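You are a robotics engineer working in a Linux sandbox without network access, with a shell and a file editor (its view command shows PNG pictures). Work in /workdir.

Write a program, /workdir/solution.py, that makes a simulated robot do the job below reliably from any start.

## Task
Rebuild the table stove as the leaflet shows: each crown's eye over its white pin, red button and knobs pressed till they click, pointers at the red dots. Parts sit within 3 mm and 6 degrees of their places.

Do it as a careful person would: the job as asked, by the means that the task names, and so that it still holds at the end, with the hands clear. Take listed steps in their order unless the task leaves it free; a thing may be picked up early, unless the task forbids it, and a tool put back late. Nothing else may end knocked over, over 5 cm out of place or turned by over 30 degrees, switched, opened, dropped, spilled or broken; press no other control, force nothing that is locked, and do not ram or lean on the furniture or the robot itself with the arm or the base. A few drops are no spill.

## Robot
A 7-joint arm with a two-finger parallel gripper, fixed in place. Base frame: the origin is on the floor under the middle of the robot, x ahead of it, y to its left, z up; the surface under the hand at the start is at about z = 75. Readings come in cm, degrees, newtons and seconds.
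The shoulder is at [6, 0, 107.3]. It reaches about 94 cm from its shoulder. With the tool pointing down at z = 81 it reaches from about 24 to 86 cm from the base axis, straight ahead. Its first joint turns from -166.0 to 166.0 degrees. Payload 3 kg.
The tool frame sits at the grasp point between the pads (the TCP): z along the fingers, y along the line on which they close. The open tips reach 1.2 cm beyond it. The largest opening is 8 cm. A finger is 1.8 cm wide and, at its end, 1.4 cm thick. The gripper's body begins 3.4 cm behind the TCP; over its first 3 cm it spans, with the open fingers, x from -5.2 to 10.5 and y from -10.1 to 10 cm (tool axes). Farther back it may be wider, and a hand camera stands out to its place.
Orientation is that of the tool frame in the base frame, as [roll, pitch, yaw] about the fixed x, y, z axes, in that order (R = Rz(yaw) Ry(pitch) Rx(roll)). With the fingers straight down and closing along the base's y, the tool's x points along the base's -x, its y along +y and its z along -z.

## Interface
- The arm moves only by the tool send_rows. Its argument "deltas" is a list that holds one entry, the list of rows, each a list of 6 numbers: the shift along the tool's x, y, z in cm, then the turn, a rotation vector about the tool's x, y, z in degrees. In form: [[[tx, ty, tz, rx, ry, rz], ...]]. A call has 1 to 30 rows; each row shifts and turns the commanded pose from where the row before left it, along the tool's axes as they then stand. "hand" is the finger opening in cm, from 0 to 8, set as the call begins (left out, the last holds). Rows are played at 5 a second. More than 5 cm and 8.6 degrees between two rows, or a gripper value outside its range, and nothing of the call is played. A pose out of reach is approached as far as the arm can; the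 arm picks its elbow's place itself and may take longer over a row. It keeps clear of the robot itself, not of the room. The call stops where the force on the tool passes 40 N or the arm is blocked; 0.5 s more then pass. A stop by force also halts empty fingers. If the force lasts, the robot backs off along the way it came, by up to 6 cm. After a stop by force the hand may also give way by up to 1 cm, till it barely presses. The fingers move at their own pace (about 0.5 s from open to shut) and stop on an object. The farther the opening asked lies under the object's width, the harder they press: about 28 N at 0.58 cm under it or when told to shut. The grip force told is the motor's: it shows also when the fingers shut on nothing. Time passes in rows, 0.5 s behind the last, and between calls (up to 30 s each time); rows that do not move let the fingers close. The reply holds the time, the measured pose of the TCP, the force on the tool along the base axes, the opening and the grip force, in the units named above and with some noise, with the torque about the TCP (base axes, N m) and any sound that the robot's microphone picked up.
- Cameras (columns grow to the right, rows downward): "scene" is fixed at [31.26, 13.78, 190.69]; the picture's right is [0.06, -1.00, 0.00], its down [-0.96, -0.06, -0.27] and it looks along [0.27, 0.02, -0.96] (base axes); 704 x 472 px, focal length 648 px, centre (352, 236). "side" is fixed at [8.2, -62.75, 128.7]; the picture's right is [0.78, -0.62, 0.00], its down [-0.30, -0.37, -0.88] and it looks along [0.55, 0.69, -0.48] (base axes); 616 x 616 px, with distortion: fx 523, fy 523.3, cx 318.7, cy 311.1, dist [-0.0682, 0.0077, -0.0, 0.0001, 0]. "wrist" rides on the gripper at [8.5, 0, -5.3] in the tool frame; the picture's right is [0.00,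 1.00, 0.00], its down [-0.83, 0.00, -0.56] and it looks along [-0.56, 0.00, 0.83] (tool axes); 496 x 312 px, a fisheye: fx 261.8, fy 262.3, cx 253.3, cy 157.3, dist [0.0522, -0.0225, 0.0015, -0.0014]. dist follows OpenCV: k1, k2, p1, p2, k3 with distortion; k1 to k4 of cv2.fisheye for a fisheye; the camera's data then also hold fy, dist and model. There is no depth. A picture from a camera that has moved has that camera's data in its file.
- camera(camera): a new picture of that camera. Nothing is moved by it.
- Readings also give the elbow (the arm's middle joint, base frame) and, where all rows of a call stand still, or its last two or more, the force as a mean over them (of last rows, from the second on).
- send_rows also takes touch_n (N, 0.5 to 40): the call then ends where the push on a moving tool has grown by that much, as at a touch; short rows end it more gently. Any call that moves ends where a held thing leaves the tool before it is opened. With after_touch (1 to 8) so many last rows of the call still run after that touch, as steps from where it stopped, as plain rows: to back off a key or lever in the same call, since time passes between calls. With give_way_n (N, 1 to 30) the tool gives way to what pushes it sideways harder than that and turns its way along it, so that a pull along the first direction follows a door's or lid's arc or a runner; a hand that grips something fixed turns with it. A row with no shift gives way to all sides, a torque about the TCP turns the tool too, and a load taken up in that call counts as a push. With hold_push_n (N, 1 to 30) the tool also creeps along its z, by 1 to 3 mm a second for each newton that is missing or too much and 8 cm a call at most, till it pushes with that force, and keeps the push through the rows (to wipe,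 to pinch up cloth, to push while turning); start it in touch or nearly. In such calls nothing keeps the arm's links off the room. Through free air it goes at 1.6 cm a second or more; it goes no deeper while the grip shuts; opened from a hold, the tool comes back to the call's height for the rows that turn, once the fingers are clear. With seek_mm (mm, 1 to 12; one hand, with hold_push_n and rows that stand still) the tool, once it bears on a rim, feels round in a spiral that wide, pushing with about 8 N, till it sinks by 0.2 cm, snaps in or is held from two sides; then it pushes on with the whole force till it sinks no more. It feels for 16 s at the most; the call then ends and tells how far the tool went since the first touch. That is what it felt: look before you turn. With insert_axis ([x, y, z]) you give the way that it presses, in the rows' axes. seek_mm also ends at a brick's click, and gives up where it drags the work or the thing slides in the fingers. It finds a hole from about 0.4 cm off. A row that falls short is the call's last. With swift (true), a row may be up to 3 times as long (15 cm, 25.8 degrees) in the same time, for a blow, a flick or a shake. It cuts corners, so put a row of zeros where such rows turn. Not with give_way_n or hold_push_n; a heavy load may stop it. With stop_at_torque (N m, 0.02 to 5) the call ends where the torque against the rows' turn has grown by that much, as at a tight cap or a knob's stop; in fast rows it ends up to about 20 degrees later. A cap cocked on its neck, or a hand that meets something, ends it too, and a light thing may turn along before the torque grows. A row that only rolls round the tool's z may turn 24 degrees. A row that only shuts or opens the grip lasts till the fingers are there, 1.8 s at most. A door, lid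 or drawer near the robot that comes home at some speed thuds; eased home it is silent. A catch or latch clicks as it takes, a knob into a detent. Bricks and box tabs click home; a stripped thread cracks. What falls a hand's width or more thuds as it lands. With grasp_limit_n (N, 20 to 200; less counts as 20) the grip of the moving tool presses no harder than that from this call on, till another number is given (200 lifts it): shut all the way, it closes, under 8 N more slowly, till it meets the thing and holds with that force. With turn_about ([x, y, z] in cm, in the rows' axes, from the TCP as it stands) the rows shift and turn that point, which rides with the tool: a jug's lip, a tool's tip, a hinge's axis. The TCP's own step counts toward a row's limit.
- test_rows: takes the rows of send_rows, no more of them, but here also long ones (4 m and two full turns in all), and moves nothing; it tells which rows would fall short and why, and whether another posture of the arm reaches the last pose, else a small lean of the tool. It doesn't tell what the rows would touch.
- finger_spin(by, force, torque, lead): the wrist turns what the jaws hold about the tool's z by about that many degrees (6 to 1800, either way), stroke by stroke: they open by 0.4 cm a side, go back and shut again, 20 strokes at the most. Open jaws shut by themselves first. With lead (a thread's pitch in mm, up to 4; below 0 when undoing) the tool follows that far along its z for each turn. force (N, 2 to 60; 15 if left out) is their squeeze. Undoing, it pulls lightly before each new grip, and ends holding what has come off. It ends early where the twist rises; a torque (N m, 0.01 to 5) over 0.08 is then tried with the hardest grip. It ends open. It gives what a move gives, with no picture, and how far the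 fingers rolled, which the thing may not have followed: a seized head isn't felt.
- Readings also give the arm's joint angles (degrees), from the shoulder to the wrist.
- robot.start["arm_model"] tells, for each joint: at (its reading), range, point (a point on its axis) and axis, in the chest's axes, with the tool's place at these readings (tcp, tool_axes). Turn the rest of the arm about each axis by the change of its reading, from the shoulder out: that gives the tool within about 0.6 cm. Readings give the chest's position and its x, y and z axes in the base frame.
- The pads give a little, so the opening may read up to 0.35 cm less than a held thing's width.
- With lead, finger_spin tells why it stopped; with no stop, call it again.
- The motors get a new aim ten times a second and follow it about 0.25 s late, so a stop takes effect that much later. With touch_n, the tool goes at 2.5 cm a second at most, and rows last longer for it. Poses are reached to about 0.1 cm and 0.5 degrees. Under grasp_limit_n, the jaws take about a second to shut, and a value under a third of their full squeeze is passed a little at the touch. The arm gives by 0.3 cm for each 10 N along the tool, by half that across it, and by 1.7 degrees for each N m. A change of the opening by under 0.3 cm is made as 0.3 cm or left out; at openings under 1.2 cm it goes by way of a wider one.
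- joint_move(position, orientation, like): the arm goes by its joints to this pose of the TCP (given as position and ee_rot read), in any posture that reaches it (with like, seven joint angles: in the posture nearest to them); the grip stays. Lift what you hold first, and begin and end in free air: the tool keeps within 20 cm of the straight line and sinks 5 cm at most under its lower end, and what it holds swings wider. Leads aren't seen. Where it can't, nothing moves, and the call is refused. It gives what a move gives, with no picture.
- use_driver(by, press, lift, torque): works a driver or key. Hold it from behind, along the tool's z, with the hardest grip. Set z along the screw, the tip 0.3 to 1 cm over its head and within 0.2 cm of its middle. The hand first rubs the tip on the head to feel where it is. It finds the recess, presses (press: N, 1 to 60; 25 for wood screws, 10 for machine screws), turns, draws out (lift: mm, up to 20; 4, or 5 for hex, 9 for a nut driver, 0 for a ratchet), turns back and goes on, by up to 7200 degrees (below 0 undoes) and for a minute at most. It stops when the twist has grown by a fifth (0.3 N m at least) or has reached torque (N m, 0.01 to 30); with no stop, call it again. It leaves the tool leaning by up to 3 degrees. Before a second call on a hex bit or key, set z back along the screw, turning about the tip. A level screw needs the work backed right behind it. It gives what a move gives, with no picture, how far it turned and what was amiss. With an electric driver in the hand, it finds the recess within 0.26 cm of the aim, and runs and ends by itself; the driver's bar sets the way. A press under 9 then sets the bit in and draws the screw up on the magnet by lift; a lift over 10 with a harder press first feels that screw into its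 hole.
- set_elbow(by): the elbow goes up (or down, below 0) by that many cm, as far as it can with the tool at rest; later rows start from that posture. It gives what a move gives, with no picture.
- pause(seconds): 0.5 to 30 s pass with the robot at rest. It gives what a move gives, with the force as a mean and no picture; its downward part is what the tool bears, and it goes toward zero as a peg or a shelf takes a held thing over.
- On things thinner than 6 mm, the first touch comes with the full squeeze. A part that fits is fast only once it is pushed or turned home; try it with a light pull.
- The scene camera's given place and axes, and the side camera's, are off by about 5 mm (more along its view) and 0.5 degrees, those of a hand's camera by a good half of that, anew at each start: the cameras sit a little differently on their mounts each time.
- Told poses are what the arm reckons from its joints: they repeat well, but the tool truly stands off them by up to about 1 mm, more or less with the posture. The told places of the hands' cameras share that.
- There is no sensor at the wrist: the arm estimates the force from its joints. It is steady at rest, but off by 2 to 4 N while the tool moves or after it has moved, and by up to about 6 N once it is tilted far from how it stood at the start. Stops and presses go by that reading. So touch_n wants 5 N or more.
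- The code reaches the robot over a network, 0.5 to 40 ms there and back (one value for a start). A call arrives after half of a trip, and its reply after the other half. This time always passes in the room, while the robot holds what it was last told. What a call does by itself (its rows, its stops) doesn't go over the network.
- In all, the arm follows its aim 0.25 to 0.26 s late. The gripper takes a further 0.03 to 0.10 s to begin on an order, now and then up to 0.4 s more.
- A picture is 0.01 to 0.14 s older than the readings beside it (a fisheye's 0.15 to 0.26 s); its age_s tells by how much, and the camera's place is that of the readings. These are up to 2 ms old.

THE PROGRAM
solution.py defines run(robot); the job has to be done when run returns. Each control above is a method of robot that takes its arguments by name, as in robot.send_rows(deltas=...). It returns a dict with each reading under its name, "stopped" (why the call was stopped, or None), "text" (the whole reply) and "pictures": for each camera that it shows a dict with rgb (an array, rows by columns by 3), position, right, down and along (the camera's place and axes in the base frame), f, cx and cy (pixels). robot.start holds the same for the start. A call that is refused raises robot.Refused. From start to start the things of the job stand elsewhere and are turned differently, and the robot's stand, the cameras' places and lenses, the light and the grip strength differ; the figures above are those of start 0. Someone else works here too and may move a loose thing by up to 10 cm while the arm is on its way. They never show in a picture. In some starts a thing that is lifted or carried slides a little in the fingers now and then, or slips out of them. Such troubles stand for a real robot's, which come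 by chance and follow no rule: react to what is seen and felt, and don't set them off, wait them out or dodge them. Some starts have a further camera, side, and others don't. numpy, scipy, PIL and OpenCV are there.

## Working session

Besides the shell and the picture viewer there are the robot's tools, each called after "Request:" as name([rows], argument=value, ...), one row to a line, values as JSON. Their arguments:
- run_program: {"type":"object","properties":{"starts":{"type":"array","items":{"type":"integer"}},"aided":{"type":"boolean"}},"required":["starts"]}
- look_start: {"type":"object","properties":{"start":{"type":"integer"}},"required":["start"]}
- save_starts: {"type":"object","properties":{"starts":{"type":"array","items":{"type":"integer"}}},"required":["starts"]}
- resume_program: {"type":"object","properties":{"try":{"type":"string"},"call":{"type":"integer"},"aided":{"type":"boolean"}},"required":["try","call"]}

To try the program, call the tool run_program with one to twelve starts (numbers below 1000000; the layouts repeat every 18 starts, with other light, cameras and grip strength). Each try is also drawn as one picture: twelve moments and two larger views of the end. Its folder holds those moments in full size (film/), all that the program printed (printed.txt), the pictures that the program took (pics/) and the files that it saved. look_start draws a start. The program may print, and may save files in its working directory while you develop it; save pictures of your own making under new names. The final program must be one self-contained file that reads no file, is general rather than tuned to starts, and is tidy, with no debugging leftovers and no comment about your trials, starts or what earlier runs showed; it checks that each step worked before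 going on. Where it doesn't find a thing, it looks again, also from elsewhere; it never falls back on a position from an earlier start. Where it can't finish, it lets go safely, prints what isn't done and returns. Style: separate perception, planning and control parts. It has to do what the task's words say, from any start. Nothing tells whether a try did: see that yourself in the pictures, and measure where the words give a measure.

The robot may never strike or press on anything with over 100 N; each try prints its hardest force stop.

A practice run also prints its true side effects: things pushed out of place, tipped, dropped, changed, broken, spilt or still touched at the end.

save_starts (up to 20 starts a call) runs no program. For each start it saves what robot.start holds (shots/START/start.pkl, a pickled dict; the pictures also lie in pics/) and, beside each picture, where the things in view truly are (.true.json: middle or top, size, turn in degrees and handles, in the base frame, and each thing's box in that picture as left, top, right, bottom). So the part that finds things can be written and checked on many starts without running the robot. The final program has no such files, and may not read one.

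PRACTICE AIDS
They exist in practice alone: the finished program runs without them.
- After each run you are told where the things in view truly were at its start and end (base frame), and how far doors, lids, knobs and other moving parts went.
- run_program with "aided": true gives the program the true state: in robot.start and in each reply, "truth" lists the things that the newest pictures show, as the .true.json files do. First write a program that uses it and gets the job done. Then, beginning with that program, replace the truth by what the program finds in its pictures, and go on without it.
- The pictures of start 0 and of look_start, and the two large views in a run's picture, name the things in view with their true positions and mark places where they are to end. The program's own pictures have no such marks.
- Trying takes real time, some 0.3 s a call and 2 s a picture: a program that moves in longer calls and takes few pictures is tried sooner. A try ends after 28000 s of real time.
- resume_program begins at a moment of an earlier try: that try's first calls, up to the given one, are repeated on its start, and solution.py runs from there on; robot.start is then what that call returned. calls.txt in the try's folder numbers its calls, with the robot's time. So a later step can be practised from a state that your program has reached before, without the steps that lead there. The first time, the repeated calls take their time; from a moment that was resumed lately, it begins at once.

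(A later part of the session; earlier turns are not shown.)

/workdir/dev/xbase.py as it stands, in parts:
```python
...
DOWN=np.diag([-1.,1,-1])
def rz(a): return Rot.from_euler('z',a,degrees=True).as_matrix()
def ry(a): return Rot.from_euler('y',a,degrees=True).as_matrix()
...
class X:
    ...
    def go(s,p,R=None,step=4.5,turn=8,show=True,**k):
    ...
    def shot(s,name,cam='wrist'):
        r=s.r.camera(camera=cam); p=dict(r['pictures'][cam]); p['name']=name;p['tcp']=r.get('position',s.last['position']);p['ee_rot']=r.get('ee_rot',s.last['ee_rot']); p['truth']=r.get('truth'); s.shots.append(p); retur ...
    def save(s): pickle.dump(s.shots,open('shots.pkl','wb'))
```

```bash
cd /workdir; ls runs/003_start1 runs/003_start1/pics | head -60; head -c 5000 runs/003_start1/printed.txt | cut -c1-900; cat > dev/mont.py <<'EOF'
import sys,pickle,cv2,numpy as np
def mont(ims,cols,scale=1,names=None):
    ims=[cv2.resize(i,None,fx=scale,fy=scale,interpolation=cv2.INTER_CUBIC) if scale!=1 else i.copy() for i in ims]
    h=max(i.shape[0] for i in ims);w=max(i.shape[1] for i in ims)
    rows=(len(ims)+cols-1)//cols
    out=np.zeros((rows*h,cols*w,3),np.uint8)
    for k,i in enumerate(ims):
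        if names: cv2.putText(i,str(names[k]),(3,16),0,0.55,(0,255,255),1,cv2.LINE_AA)
        out[k//cols*h:k//cols*h+i.shape[0],k%cols*w:k%cols*w+i.shape[1]]=i
    return out
if __name__=='__main__':
    S=pickle.load(open(sys.argv[1],'rb')); sel=sys.argv[5:]
    S=[s for s in S if not sel or s['name'] in sel]
    cv2.imwrite(sys.argv[2],mont([s['rgb'][:,:,::-1] for s in S],int(sys.argv[3]),float(sys.argv[4]),[s['name'] for s in S]))
EOF
python3 dev/mont.py runs/003_start1/shots.pkl v/a.png 1 2.5 leaf leaf2;python3 dev/mont.py runs/003_start1/shots.pkl v/b.png 2 1.6 stove stove_top bigburner smallburner spindleR spindleM
```

```text
runs/003_start1:
calls.txt
film
film.png
pics
printed.txt
shots.pkl
solution.py

runs/003_start1/pics:
000_scene.json
000_scene.png
000_side.json
000_side.png
000_wrist.json
000_wrist.png
002_wrist.json
002_wrist.png
005_wrist.json
005_wrist.png
008_wrist.json
008_wrist.png
010_wrist.json
010_wrist.png
012_wrist.json
012_wrist.png
014_wrist.json
014_wrist.png
017_wrist.json
017_wrist.png
019_wrist.json
019_wrist.png
021_wrist.json
021_wrist.png
023_wrist.json
023_wrist.png
028_wrist.json
028_wrist.png
030_wrist.json
030_wrist.png
032_wrist.json
032_wrist.png
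037_wrist.json
037_wrist.png
039_wrist.json
039_wrist.png
042_wrist.json
042_wrist.png
044_wrist.json
044_wrist.png
dict_keys(['stopped', 'text', 'clock', 'position', 'ee_rot', 'force', 'ft_torque', 'grip_width', 'finger_force', 'joint angles', 'elbow', 'chest position', 'chest axes', 'truth', 'pictures', 'arm_model'])
[{'name': 'cream table stove', 'centre': [62.7, 21.0, 80.0], 'size': [36.0, 25.6, 7.6], 'yaw': -90.0, 'tilt': 0, 'foot_top_z': [76.2, 83.8]}, {'name': 'steel drip ring', 'centre': [56.5, 56.0, 76.9], 'size': [11.9, 11.6, 1.5], 'yaw': -90.0, 'tilt': 0, 'foot_top_z': [76.2, 77.7]}, {'name': 'large brass crown', 'centre': [77.4, 44.4, 77.2], 'size': [5.6, 6.7, 2.1], 'yaw': -115.0, 'tilt': 0, 'foot_top_z': [76.2, 78.3]}, {'name': 'large black burner lid', 'centre': [68.2, 44.6, 76.9], 'size': [5.6, 5.6, 1.5], 'yaw': -90.0, 'tilt': 0, 'foot_top_z': [76.2, 77.7]}, {'name': 'round pan support', 'centre': [73.5, 56.2, 78.5], 'size': [14.5, 14.5, 4.7], 'yaw': -100.0, 'tilt': 0, 'foot_top_z': [76.2, 80.9]}, {'name': 'steel drip ring', 'centre': [54.5, -20.1, 76.9], 'size': [11.9, 11.6, 1.5], 'yaw': 172.0, 'tilt': 0, 'foot_top_z': [76.2, 77.7]}, {'name': 'small brass crown', 'centre': [77.4, -2.4, 
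go [ 50  21 105] err [-0.01 -0.05  0.02] [-0.  0. -0.] None [0.6, 0.1, -0.6] 8.01 [17.7, -9.0, 7.6, 132.0, 1.4, 57.0, 24.4] []
clock: 2.1
position: [49.99, 20.95, 105.02]
ee_rot: [-180.0, 0.0, 180.0]
force: [0.6, 0.1, -0.6]
ft_torque: [-0.04, 0.18, -0.04]
grip_width: 8.01
finger_force: 0.1
joint angles: [17.7, -9.0, 7.6, 132.0, 1.4, 57.0, 24.4]
elbow: [8.7, 2.0, 139.79]
joints allow a turn about the tool's z of: [90.0, -230.0]
chest position: [0.02, 0.0, 107.29]
chest axes: [[1.0, 0.0, 0.0], [0.0, 1.0, 0.0], [0.0, 0.0, 1.0]]
dict_keys(['stopped', 'text', 'clock', 'position', 'ee_rot', 'force', 'ft_torque', 'grip_width', 'finger_force', 'joint angles', 'elbow', "joints allow a turn about the tool's z of", 'chest position', 'chest axes', 'truth', 'pictures'])
taken dict_keys(['stopped', 'text', 'taken', 'truth', 'pictures'])
{'stopped': None, 'text': 'would fall short: row 1 (row 1: the arm is stretched; short by 7.6 cm and 0.0 degrees; no clear posture reaches the last pose from here)', 'would fall short': 'row 1 (row 1: the arm is stretched; short by 7.6 cm and 0.0 degrees; no clear posture reaches the last pose from here)', 'truth': [{'name': 'cream table stove', 'centre': [62.7, 21.0, 80.0], 'size': [36.0, 25.6, 7.6], 'yaw': -90.0, 'tilt': 0, 'foot_top_z': [76.2, 83.8]}, {'name': 'steel drip ring', 'centre': [56.5, 56.0, 76.9], 'size': [11.9, 11.6, 1.5], 'yaw': -90.0, 'tilt': 0, 'foot_top_z': [76.2, 77.7]}, {'name': 'large brass crown', 'centre': [77.4, 44.4, 77.2], 'size': [5.6, 6.7, 2.1], 'yaw': -115.0, 'tilt': 0, 'foot_top_z': [76.2, 78.3]}, {'name': 'large black burner lid', 'centre': [68.2, 44.6, 76.9], 'size': [5.6, 5.6, 1.5], 'yaw': -90.0, 'tilt': 0, 'foot_top_z': [76.2, 77.7]}, {'name': 'round pa
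```

View /workdir/v/a.png

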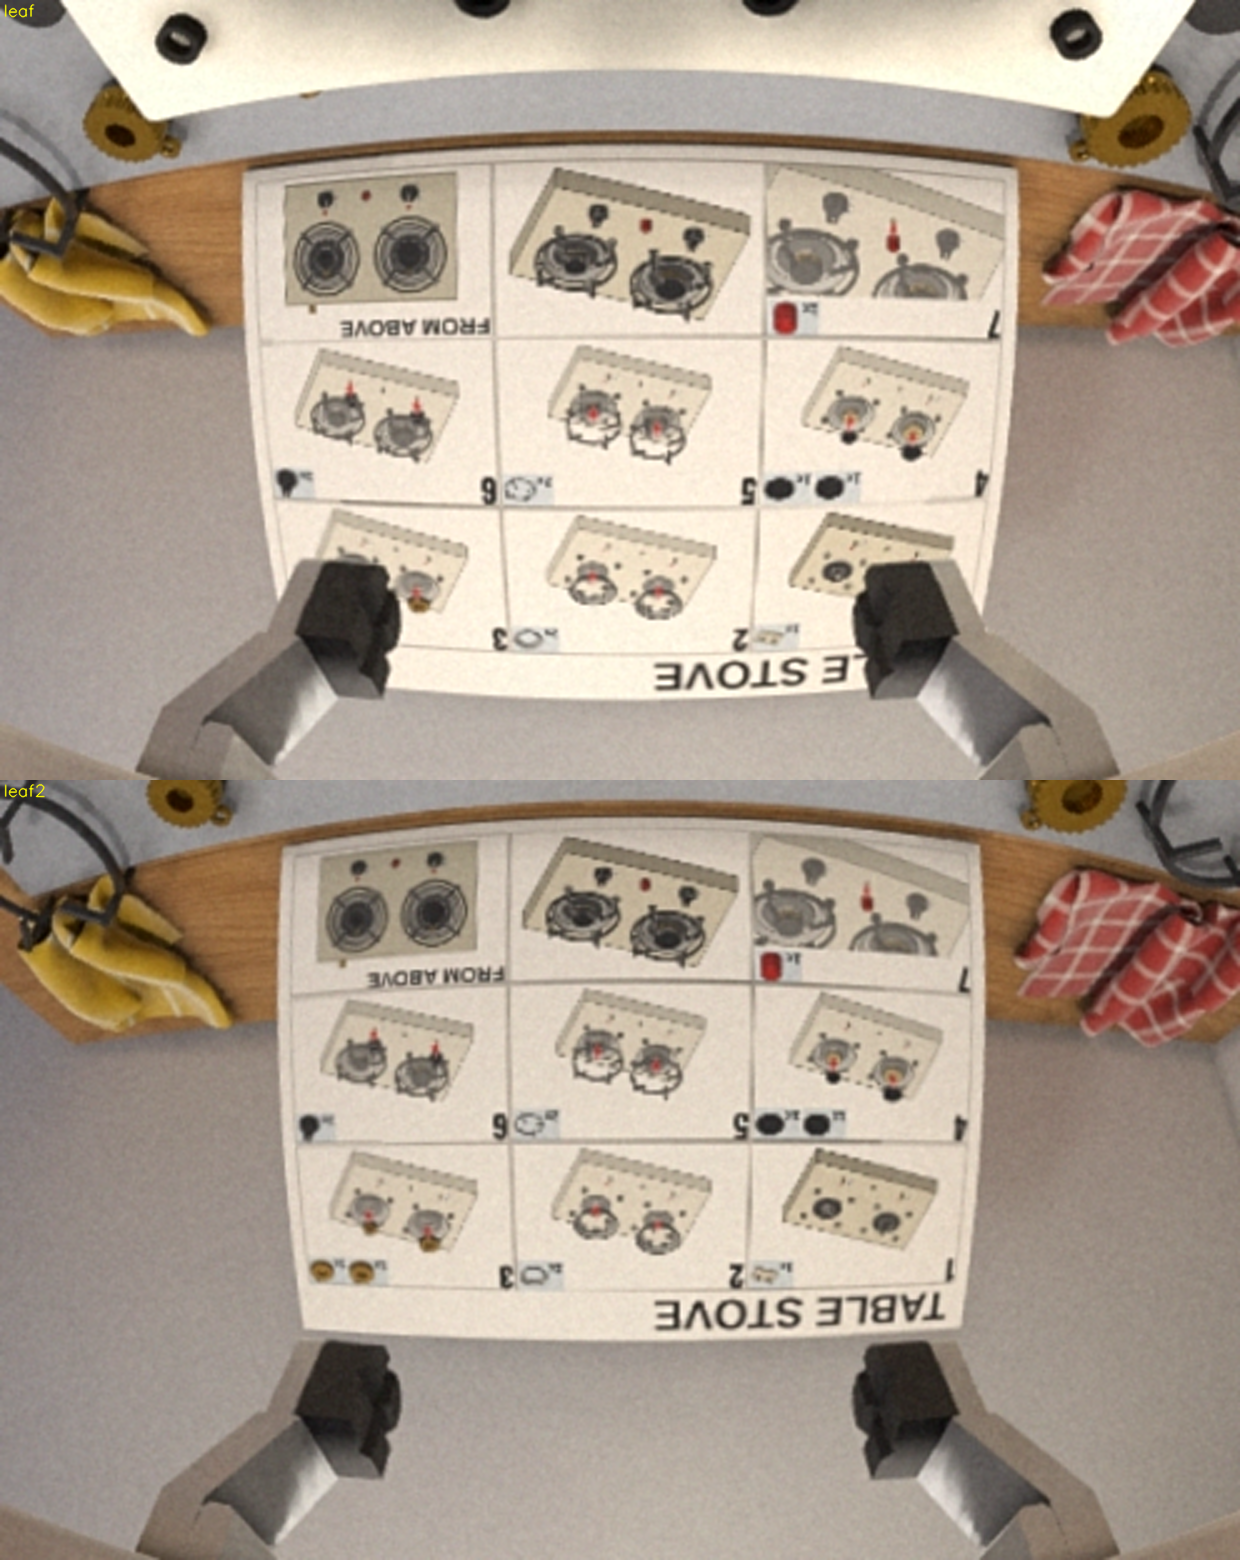

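View /workdir/v/b.png

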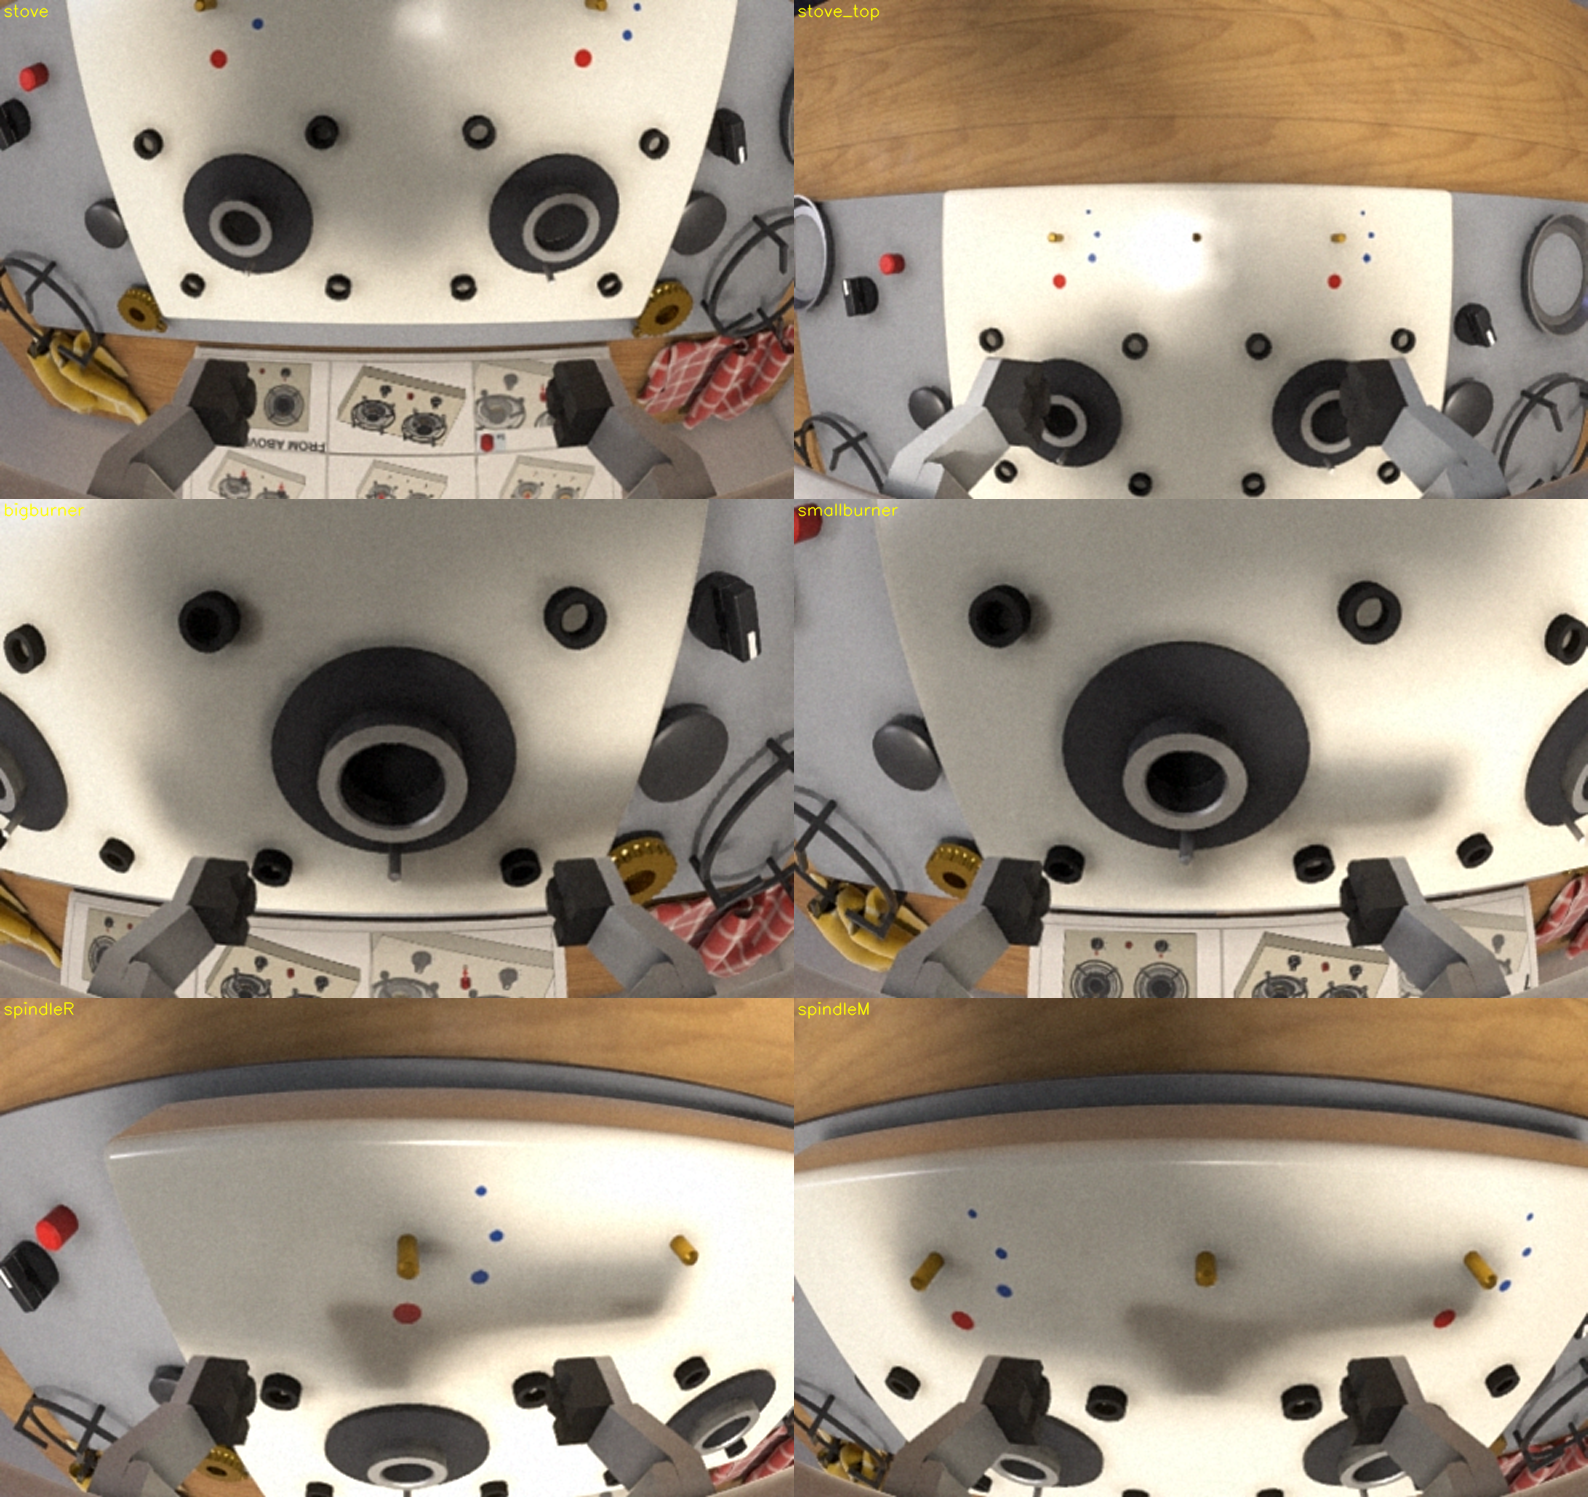

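```bash
cd /workdir; python3 dev/mont.py runs/003_start1/shots.pkl v/b.png 2 1.6 knob lid ring smallcrown support knob2 button spindleL; cat runs/003_start1/calls.txt | head -12 | cut -c1-250; grep -n "^go" runs/003_start1/printed.txt | head -4
```

```text
1 2.1 s send_rows
2 2.1 s camera
3 2.1 s test_rows
4 3.8 s send_rows
5 3.8 s camera
6 5.5 s send_rows
7 5.5 s camera
8 7.0 s send_rows
9 7.0 s camera
10 8.7 s send_rows
11 8.7 s camera
12 10.3 s send_rows
3:go [ 50  21 105] err [-0.01 -0.05  0.02] [-0.  0. -0.] None [0.6, 0.1, -0.6] 8.01 [17.7, -9.0, 7.6, 132.0, 1.4, 57.0, 24.4] []
19:go [70 21 98] err [-0.08 -0.07  0.05] [-0.08  0.1  -0.06] None [0.3, -0.2, -1.0] 8.01 [20.1, 18.3, -4.4, 119.0, -41.7, 12.0, 55.0] []
20:go [ 70  21 106] err [ 0.02  0.03 -0.01] [ 0.  -0.  -0.1] None [1.7, -0.2, -1.3] 8.01 [16.5, 10.9, 1.3, 117.6, -30.9, 20.4, 43.9] []
21:go [62 21 96] err [-0.08 -0.03 -0.04] [-0.1  0.2  0.1] None [1.1, -0.6, 0.3] 8.01 [11.4, 15.9, 9.6, 115.0, -3.6, 49.6, 22.8] []
```

View /workdir/v/b.png

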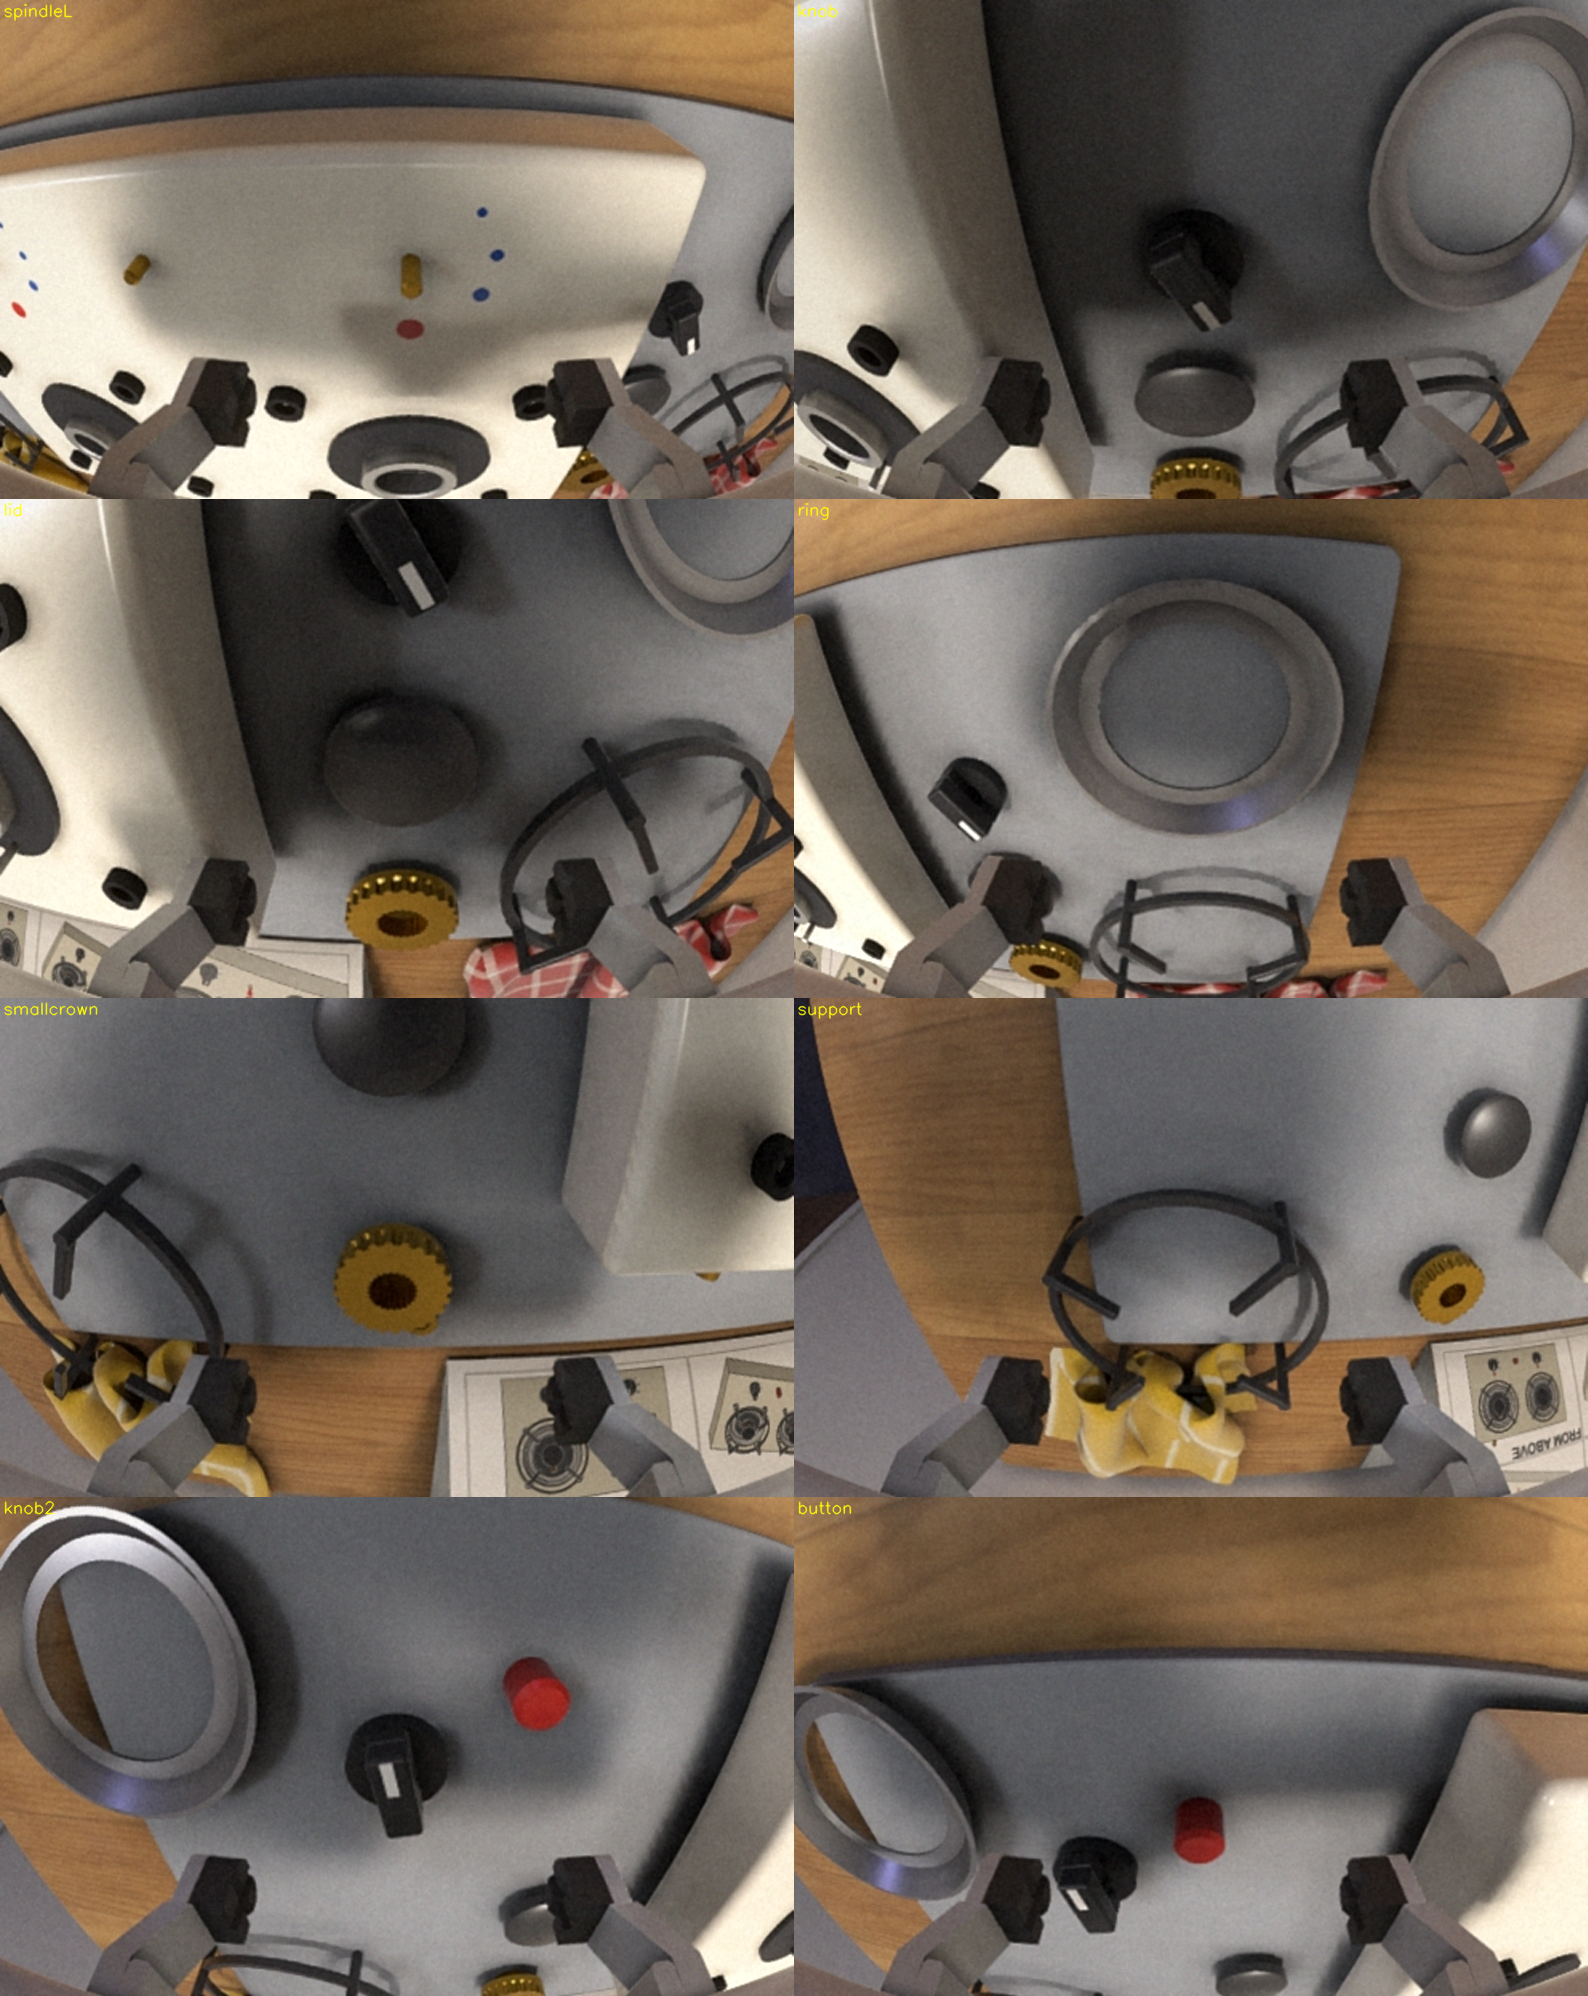

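```bash
cd /workdir; cat >> dev/xbase.py <<'EOF'
CAMP=np.array([8.6,0,-5.45]); CAMA=np.array([-0.564,0,0.826])
def viewpose(t,dist,az,tilt):
    """az: direction camera looks horizontally; tilt>0 makes the view flatter"""
    R=rz(az)@ry(-tilt)@DOWN
    return np.array(t)-R@(CAMP+CAMA*dist),R
def still(x,n=2,**k):
    x.last=x.r.send_rows(deltas=[[[0]*6]*n],**k); return x.last
def yawto(x,az_from,az_to,p,tilt=0):
    n=int(np.ceil(abs(az_to-az_from)/120))
    for i in range(1,n+1): x.go(p,rz(az_from+(az_to-az_from)*i/n)@ry(-tilt)@DOWN,show=False)
EOF
cat > dev/e2.py <<'EOF'
def run(robot):
    x=X(robot); cur=[0]
    def view(name,t,dist,az,tilt=0,safe=93):
        p,R=viewpose(t,dist,az,tilt)
        x.go([x.p[0],x.p[1],max(safe,x.p[2])],show=False)
        top=[p[0],p[1],max(safe,p[2])]
        if az!=cur[0]: yawto(x,cur[0],az,top); cur[0]=az
        x.go(top,R,show=False); x.go(p,R); still(x); x.shot(name)
    S=[62,21,81]
    for az in (0,-50,60,120,180):
        view(f'S{az}',S,26,az,-10)
    for az in (180,90,0,-70):
        view(f'LB{az}',[66.4,29.5,82],14,az,0)
    for az in (-70,0,90,180):
        view(f'SB{az}',[66.4,12.5,82],14,az,0)
    for az in (180,90,0,-70):
        view(f'K{az}',[54,12.5,81.5],11.5,az,0)
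    for az in (0,90,180):
        view(f'M{az}',[54,21,81.5],11.5,az,0)
    for az in (180,90,0,-80):
        view(f'cr{az}',[77.4,-2.4,77.5],17 if az==180 else 15,az,-12 if az==180 else 0)
    for az in (-80,0,90,180):
        view(f'su{az}',[73.5,-14.2,78],19,az,-8 if az==180 else 0)
    for az in (180,90,0,-80):
        view(f'kn{az}',[60.9,-10.5,77.5],13.5,az,0)
    for az in (-80,0,90,180):
        view(f'ri{az}',[49.3,-15.8,77],16,az,0)
    for az in (180,90,0):
        view(f'bu{az}',[46.4,-4.1,76],14,az,0)
    for az in (0,90):
        view(f'li{az}',[68.2,-2.6,77],14.5,az,0)
    for az in (90,30,-30):
        view(f'LC{az}',[77.4,44.4,77.5],16.5,az,0)
    view('LL',[68.2,44.6,77],15,0,0)
    # hand shape
    x.go([x.p[0],x.p[1],100]); x.go([45,0,108],DOWN)
    sd=robot.start['pictures']['side']; c=sd['position']+sd['along']*48
    c[2]=112
    a0=np.degrees(np.arctan2(sd['along'][1],sd['along'][0]))
    x.go(c,DOWN); cur[0]=0
    for az,h in ((a0-90,8),(a0,8),(a0,0),(a0+90,0)):
        yawto(x,cur[0],az,c); cur[0]=az; still(x,4,hand=h); print(x.last['text']); x.shot(f'hand{az-a0:.0f}_{h}','side'); x.shot(f'fing{h}')
    x.save()
EOF
cat dev/xbase.py dev/e2.py > solution.py
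```

```text
(no output)
```

Request:
run_program(starts=[13], aided=true)

```text
start 13: the program ran to its end; ended at 286 s after 277 calls; force stops 0; side effects: none; picture: runs/004_start13/film.png
truly, at the start (base frame, cm): cream table stove middle [62.7, 21.0, 80.0], turned -90.0 degrees; steel drip ring middle [56.5, 56.0, 76.9], turned -90.0 degrees; large brass crown middle [77.4, 44.4, 77.2], turned -115.0 degrees; large black burner lid middle [68.2, 44.6, 76.9], turned -90.0 degrees; round pan support middle [73.5, 56.2, 78.5], turned -100.0 degrees; steel drip ring middle [49.3, -15.8, 76.9], turned 135.0 degrees; small brass crown middle [77.4, -2.4, 77.2], turned -65.0 degrees; small black burner lid middle [68.2, -2.6, 76.9], turned -90.0 degrees; round pan support middle [73.5, -14.2, 78.5], turned -80.0 degrees; black stove knob middle [60.5, 44.6, 77.4], turned -60.0 degrees; black stove knob middle [60.9, -10.5, 77.4], turned 104.0 degrees; red spark button middle [46.4, -4.1, 75.9], turned 68.0 degrees; grey stove board middle [65.7, 21.0, 75.6], turned -90.0 degrees
truly, at the end (base frame, cm): cream table stove middle [62.7, 21.0, 80.0], turned -90.0 degrees; steel drip ring middle [56.5, 56.0, 76.9], turned -90.0 degrees; large brass crown middle [77.4, 44.4, 77.2], turned -115.0 degrees; large black burner lid middle [68.2, 44.6, 76.9], turned -90.0 degrees; round pan support middle [73.5, 56.2, 78.5], turned -100.0 degrees; steel drip ring middle [49.3, -15.8, 76.9], turned 135.0 degrees; small brass crown middle [77.4, -2.4, 77.2], turned -65.0 degrees; small black burner lid middle [68.2, -2.6, 76.9], turned -90.0 degrees; round pan support middle [73.5, -14.2, 78.5], turned -80.0 degrees; black stove knob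 middle [60.5, 44.6, 77.4], turned -60.0 degrees; black stove knob middle [60.9, -10.5, 77.4], turned 104.0 degrees; red spark button middle [46.4, -4.1, 75.9], turned 68.0 degrees
7, 69.7, 0.1] []
go [76.79 44.75 85.68] err [-0.96 -5.04 -0.12] [-0.05 -0.09  0.2 ] None [-0.5, -1.7, -1.5] 8.0 [31.1, 69.5, -3.7, 39.0, 3.6, 71.5, 58.5] []
go [68.34 44.6  83.94] err [-0.95 -5.   -0.06] [0.1 0.3 0.1] None [-0.6, -1.9, -0.9] 8.0 [32.0, 48.5, 1.0, 80.0, -0.7, 51.7, 33.0] []
go [ 68.34  44.6  100.  ] err [-0.91 -4.98 -0.04] [-0.   0.3  0.1] None [-1.4, 0.5, -0.2] 8.0 [31.8, 37.2, 1.3, 74.8, -0.7, 68.2, 33.0] []
go [ 45   0 108] err [-1.06 -4.99  0.12] [0.1 0.2 0.1] None [0.1, 0.6, -0.2] 8.0 [10.7, -30.9, -16.6, 146.3, -9.3, 64.1, 0.3] []
go [ 37.83 -54.98 112.  ] err [-0.96 -4.96  0.3 ] [ 0.   0.2 -0.1] None [0.7, -1.1, -0.1] 8.0 [-24.6, 30.3, -51.1, 80.4, 23.3, 80.4, -75.6] []
clock: 275.6
position: [36.86, -59.98, 112.35]
ee_rot: [-179.9, 0.0, 159.0]
force: [0.2, -1.1, 0.9]
mean force: [0.2, -0.96, 0.93]
ft_torque: [0.06, -0.04, -0.01]
grip_width: 8.0
finger_force: 0.1
joint angles: [-22.0, 32.2, -55.6, 80.1, 26.3, 81.2, -56.2]
elbow: [22.7, -14.1, 131.62]
joints allow a turn about the tool's z of: [190.0, -160.0]
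chest position: [-0.0, -0.0, 107.29]
chest axes: [[1.0, 0.0, 0.0], [0.0, 1.0, 0.0], [0.0, 0.0, 1.0]]
clock: 279.9
position: [36.83, -59.97, 112.31]
ee_rot: [179.9, -0.2, -111.3]
force: [-0.1, -1.3, -0.2]
mean force: [-0.05, -1.31, -0.33]
ft_torque: [0.19, -0.05, 0.03]
grip_width: 8.0
finger_force: 0.1
joint angles: [-31.4, 26.7, -40.8, 80.9, 17.1, 78.7, -141.1]
elbow: [20.1, -14.9, 132.7]
joints allow a turn about the tool's z of: [280.0, -70.0]
chest position: [-0.0, -0.0, 107.29]
chest axes: [[1.0, 0.0, 0.0], [0.0, 1.0, 0.0], [0.0, 0.0, 1.0]]
clock: 281.7
position: [36.82, -59.98, 112.31]
ee_rot: [179.9, -0.2, -111.3]
force: [-0.1, -1.4, -0.3]
mean force: [-0.03, -1.29, -0.33]
ft_torque: [0.21, -0.04, 0.03]
grip_width: 0.0
finger_force: 29.8
joint angles: [-31.4, 26.7, -40.8, 80.9, 17.1, 78.7, -141.1]
elbow: [20.1, -14.9, 132.7]
joints allow a turn about the tool's z of: [280.0, -70.0]
chest position: [-0.0, -0.0, 107.29]
chest axes: [[1.0, 0.0, 0.0], [0.0, 1.0, 0.0], [0.0, 0.0, 1.0]]
clock: 286.4
position: [36.82, -59.91, 112.38]
ee_rot: [179.7, 0.1, -21.4]
force: [-0.7, -0.7, -0.8]
mean force: [-0.73, -0.74, -0.93]
ft_torque: [0.14, -0.22, -0.04]
grip_width: 0.0
finger_force: 29.6
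joint angles: [-101.1, 30.2, 51.4, 80.6, -23.8, 80.4, -208.2]
elbow: [8.41, -21.21, 131.97]
joints allow a turn about the tool's z of: [340.0, 0.0]
chest position: [-0.0, -0.0, 107.29]
chest axes: [[1.0, 0.0, 0.0], [0.0, 1.0, 0.0], [0.0, 0.0, 1.0]]
```

```bash
cd /workdir; grep "^go" runs/004_start13/printed.txt | cut -c1-75 | head -50; python3 dev/mont.py runs/004_start13/shots.pkl v/a.png 4 0.8 S0 S-50 S60 S120 S180 LB180 LB90 LB0 LB-70 SB-70 SB0 SB90 SB180 K180 K90 K0 K-70 M0 M90 M180 cr180 cr90 cr0 cr-80
```

```text
go [58.81 21.   97.84] err [ 0.04  0.   -0.05] [-0.   0.2  0.1] None [-0.6,
go [59.95 23.44 97.84] err [ 0.03  0.05 -0.02] [ 0.  -0.  -0.1] None [-1.1,
go [60.41 18.24 97.84] err [ 0.   -0.02 -0.02] [-0.27 -0.07 -0.06] None [-0
go [63.59 18.24 97.84] err [0.04 0.02 0.01] [ 0.14 -0.04  0.12] None [-0.8,
go [65.19 21.   97.84] err [-0.01  0.04 -0.04] [ 0.   0.1 -0.1] None [-0.5,
go [65.7  29.5  88.11] err [ 0.13 -0.02  0.03] [-0.3 -0.   0.1] None [-0.5,
go [66.4  30.2  88.11] err [ 0.06 -0.01  0.03] [-0.2  0.1  0.2] None [-1.8,
go [67.1  29.5  88.11] err [-0.01 -0.09 -0.08] [-0.2  0.  -0.2] None [-0.2,
go [66.64 28.84 88.11] err [ 0.05 -0.01  0.02] [ 0.03 -0.09 -0.1 ] None [-1
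go [66.64 11.84 88.11] err [ 0.02 -0.07  0.03] [ 0.13 -0.06 -0.1 ] None [-1
go [67.1  12.5  88.11] err [0.01 0.05 0.03] [-0.2  0.1  0. ] None [-1.3, -1
go [66.4  13.2  88.11] err [ 0.02  0.03 -0.02] [ 0.1 -0.  -0.2] None [-0.4,
go [65.7  12.5  88.11] err [0.04 0.02 0.01] [-0.1  0.  -0.1] None [-1.0, -0
go [51.89 12.5  85.55] err [ 0.05  0.04 -0.03] [-0.2  0.1 -0.1] None [-0.5,
go [54.   14.61 85.55] err [0.03 0.04 0.  ] [-0.1  0.2 -0.1] None [0.0, -0.
go [56.11 12.5  85.55] err [0.05 0.04 0.  ] [-0.3  0.1  0.1] None [-1.2, -0
go [54.72 10.51 85.55] err [ 0.03 -0.    0.11] [-0.13  0.06 -0.2 ] None [-0
go [56.11 21.   85.55] err [ 0.09  0.04 -0.03] [-0.2 -0.   0.1] None [0.7, 
go [54.   23.11 85.55] err [-0.02  0.01 -0.07] [-0.2 -0.   0.1] None [-0.4,
go [51.89 21.   85.55] err [-0.02  0.02 -0.07] [-0.2  0.  -0.1] None [-1.4,
go [76.58 -2.4  86.11] err [0.09 0.06 0.15] [-0.29 -0.2  -0.06] None [0.1, 
go [77.4  -2.26 84.44] err [0.04 0.08 0.06] [-0.4  0.2 -0.1] None [-1.3, -0
go [77.54 -2.4  84.44] err [ 0.08 -0.03  0.04] [-0.   0.2  0.2] None [-0.9,
go [77.42 -2.54 84.44] err [-0.01 -0.02  0.08] [-0.08 -0.12  0.1 ] None [-0
go [ 73.13 -12.12  88.24] err [ 0.04 -0.    0.08] [-0.1  -0.02  0.1 ] None 
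go [ 71.38 -14.2   88.24] err [0.09 0.04 0.12] [-0.  0. -0.] None [-1.9, 0.
go [ 73.5  -16.32  88.24] err [0.1  0.01 0.12] [ 0.   0.3 -0.1] None [-1.0,
go [ 74.17 -14.2   88.44] err [0.04 0.04 0.15] [-0.2  -0.1  -0.13] None [0.
go [ 59.91 -10.5   83.2 ] err [ 0.1  -0.02  0.1 ] [-0.3  0.1 -0.1] None [-1
go [60.9  -9.51 83.2 ] err [ 0.09 -0.01  0.13] [-0.2 -0.1  0.2] None [1.4, 
go [ 61.89 -10.5   83.2 ] err [-0.01 -0.07  0.04] [-0.   0.1 -0. ] None [0.
go [ 61.07 -11.47  83.2 ] err [ 0.1  -0.01  0.13] [-0.02  0.1   0.1 ] None 
go [ 49.23 -15.38  84.77] err [ 0.1  -0.05  0.15] [-0.02  0.1   0.1 ] None 
go [ 48.88 -15.8   84.77] err [ 0.02 -0.05  0.07] [-0.1  0.  -0. ] None [-0
go [ 49.3  -16.22  84.77] err [ 0.07 -0.08  0.14] [-0.1  0.1  0.1] None [-0
go [ 49.72 -15.8   84.77] err [0.07 0.01 0.22] [-0.2  0.1 -0.1] None [0.8, 
go [45.7  -4.1  82.11] err [ 0.08 -0.09  0.16] [-0.2  0.1  0. ] None [-0.2,
go [46.4  -3.4  82.11] err [ 0.07 -0.02  0.08] [-0.3  0.2 -0.3] None [0.4, 
go [47.1  -4.1  82.11] err [ 0.14 -0.07  0.15] [ 0.   0.2 -0.3] None [-0.2,
go [68.62 -2.6  83.53] err [ 0.12 -0.09  0.09] [ 0.   0.3 -0.3] None [-1.4,
go [68.2  -2.18 83.53] err [ 0.11 -0.01  0.09] [-0.2  0.1 -0. ] None [0.1, 
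go [77.4  43.69 85.68] err [-1.02 -4.98 -0.11] [-0.2  0.1 -0. ] None [-0.4,
go [76.79 44.05 85.68] err [-1.02 -5.04 -0.07] [-0.05  0.09 -0.1 ] None [-1
go [76.79 44.75 85.68] err [-0.96 -5.04 -0.12] [-0.05 -0.09  0.2 ] None [-0
go [68.34 44.6  83.94] err [-0.95 -5.   -0.06] [0.1 0.3 0.1] None [-0.6, -1
go [ 68.34  44.6  100.  ] err [-0.91 -4.98 -0.04] [-0.   0.3  0.1] None [-1
go [ 45   0 108] err [-1.06 -4.99  0.12] [0.1 0.2 0.1] None [0.1, 0.6, -0.2
go [ 37.83 -54.98 112.  ] err [-0.96 -4.96  0.3 ] [ 0.   0.2 -0.1] None [0.
```

View /workdir/v/a.png

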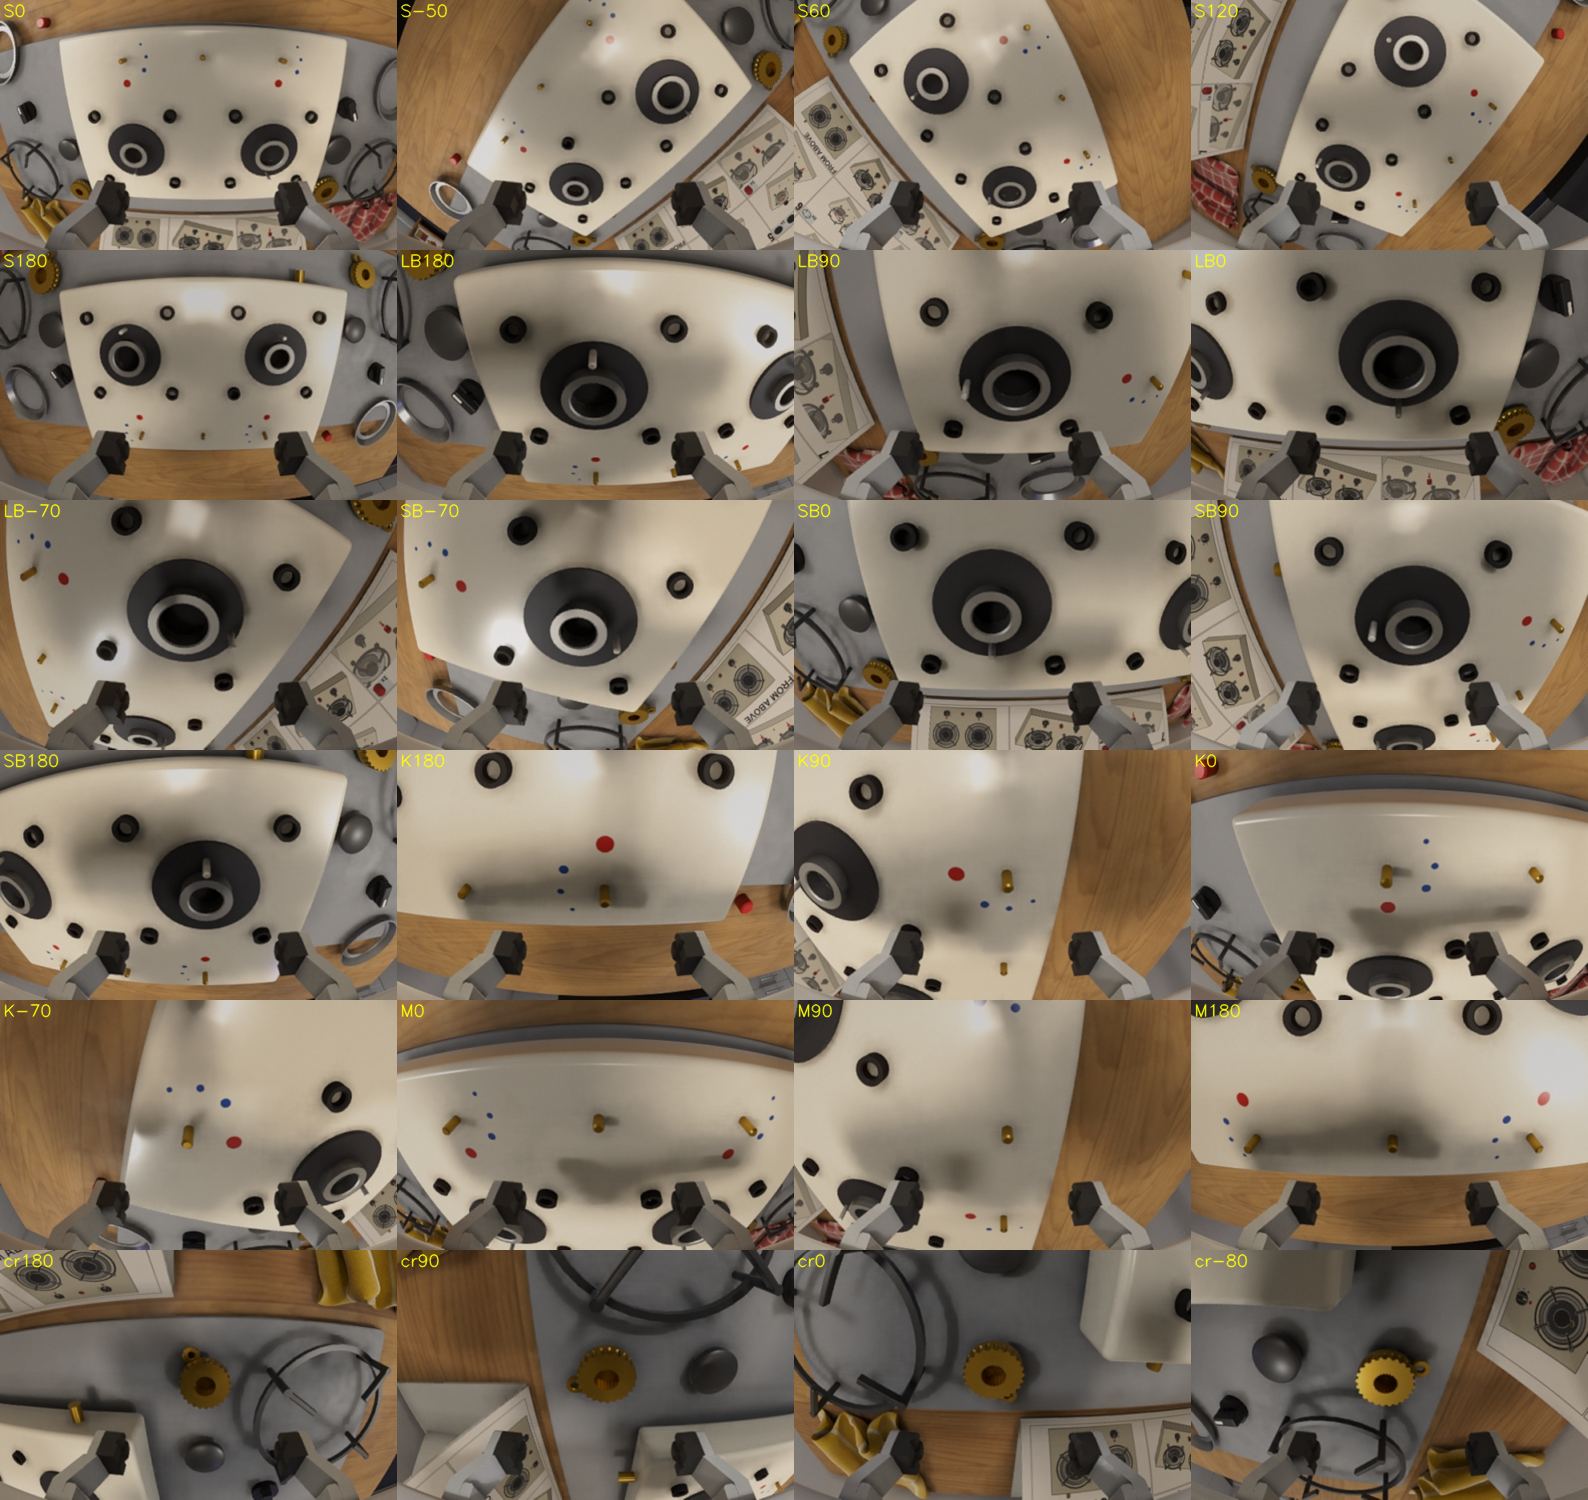

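```bash
cd /workdir; cat > dev/crops.py <<'EOF'
import sys,pickle,cv2,numpy as np
sys.path.insert(0,'dev')
from mont import mont
S={s['name']:s for s in pickle.load(open(sys.argv[1],'rb'))}
w,h,sc,cols=int(sys.argv[3]),int(sys.argv[4]),float(sys.argv[5]),int(sys.argv[6])
ims=[]
for n in sys.argv[7:]:
    a=n.split(':'); cx,cy=(int(a[1]),int(a[2])) if len(a)>1 else (253,157)
    im=cv2.getRectSubPix(np.ascontiguousarray(S[a[0]]['rgb'][:,:,::-1]),(w,h),(cx,cy))
    ims.append((255*(im/255.)**0.6).astype(np.uint8))
cv2.imwrite(sys.argv[2],mont(ims,cols,sc,sys.argv[7:]))
EOF
python3 dev/crops.py runs/004_start13/shots.pkl v/a.png 120 120 3.2 4 cr180 cr90 cr0 cr-80 kn180 kn90 kn0 kn-80 bu180 bu90 li0 li90 K180:258:170 K90:268:165 K0:240:155 M0
python3 dev/crops.py runs/004_start13/shots.pkl v/b.png 260 220 2 3 su-80 su0 su90 ri-80 ri0 ri90 LB180 LB90 SB90
python3 -c "
import pickle
print([s['name'] for s in pickle.load(open('runs/004_start13/shots.pkl','rb'))][-14:])"
python3 dev/mont.py runs/004_start13/shots.pkl v/c.png 2 1 hand-90_8 hand0_8 hand0_0 hand90_0
```

```text
['li0', 'li90', 'LC90', 'LC30', 'LC-30', 'LL', 'hand-90_8', 'fing8', 'hand0_8', 'fing8', 'hand0_0', 'fing0', 'hand90_0', 'fing0']
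```

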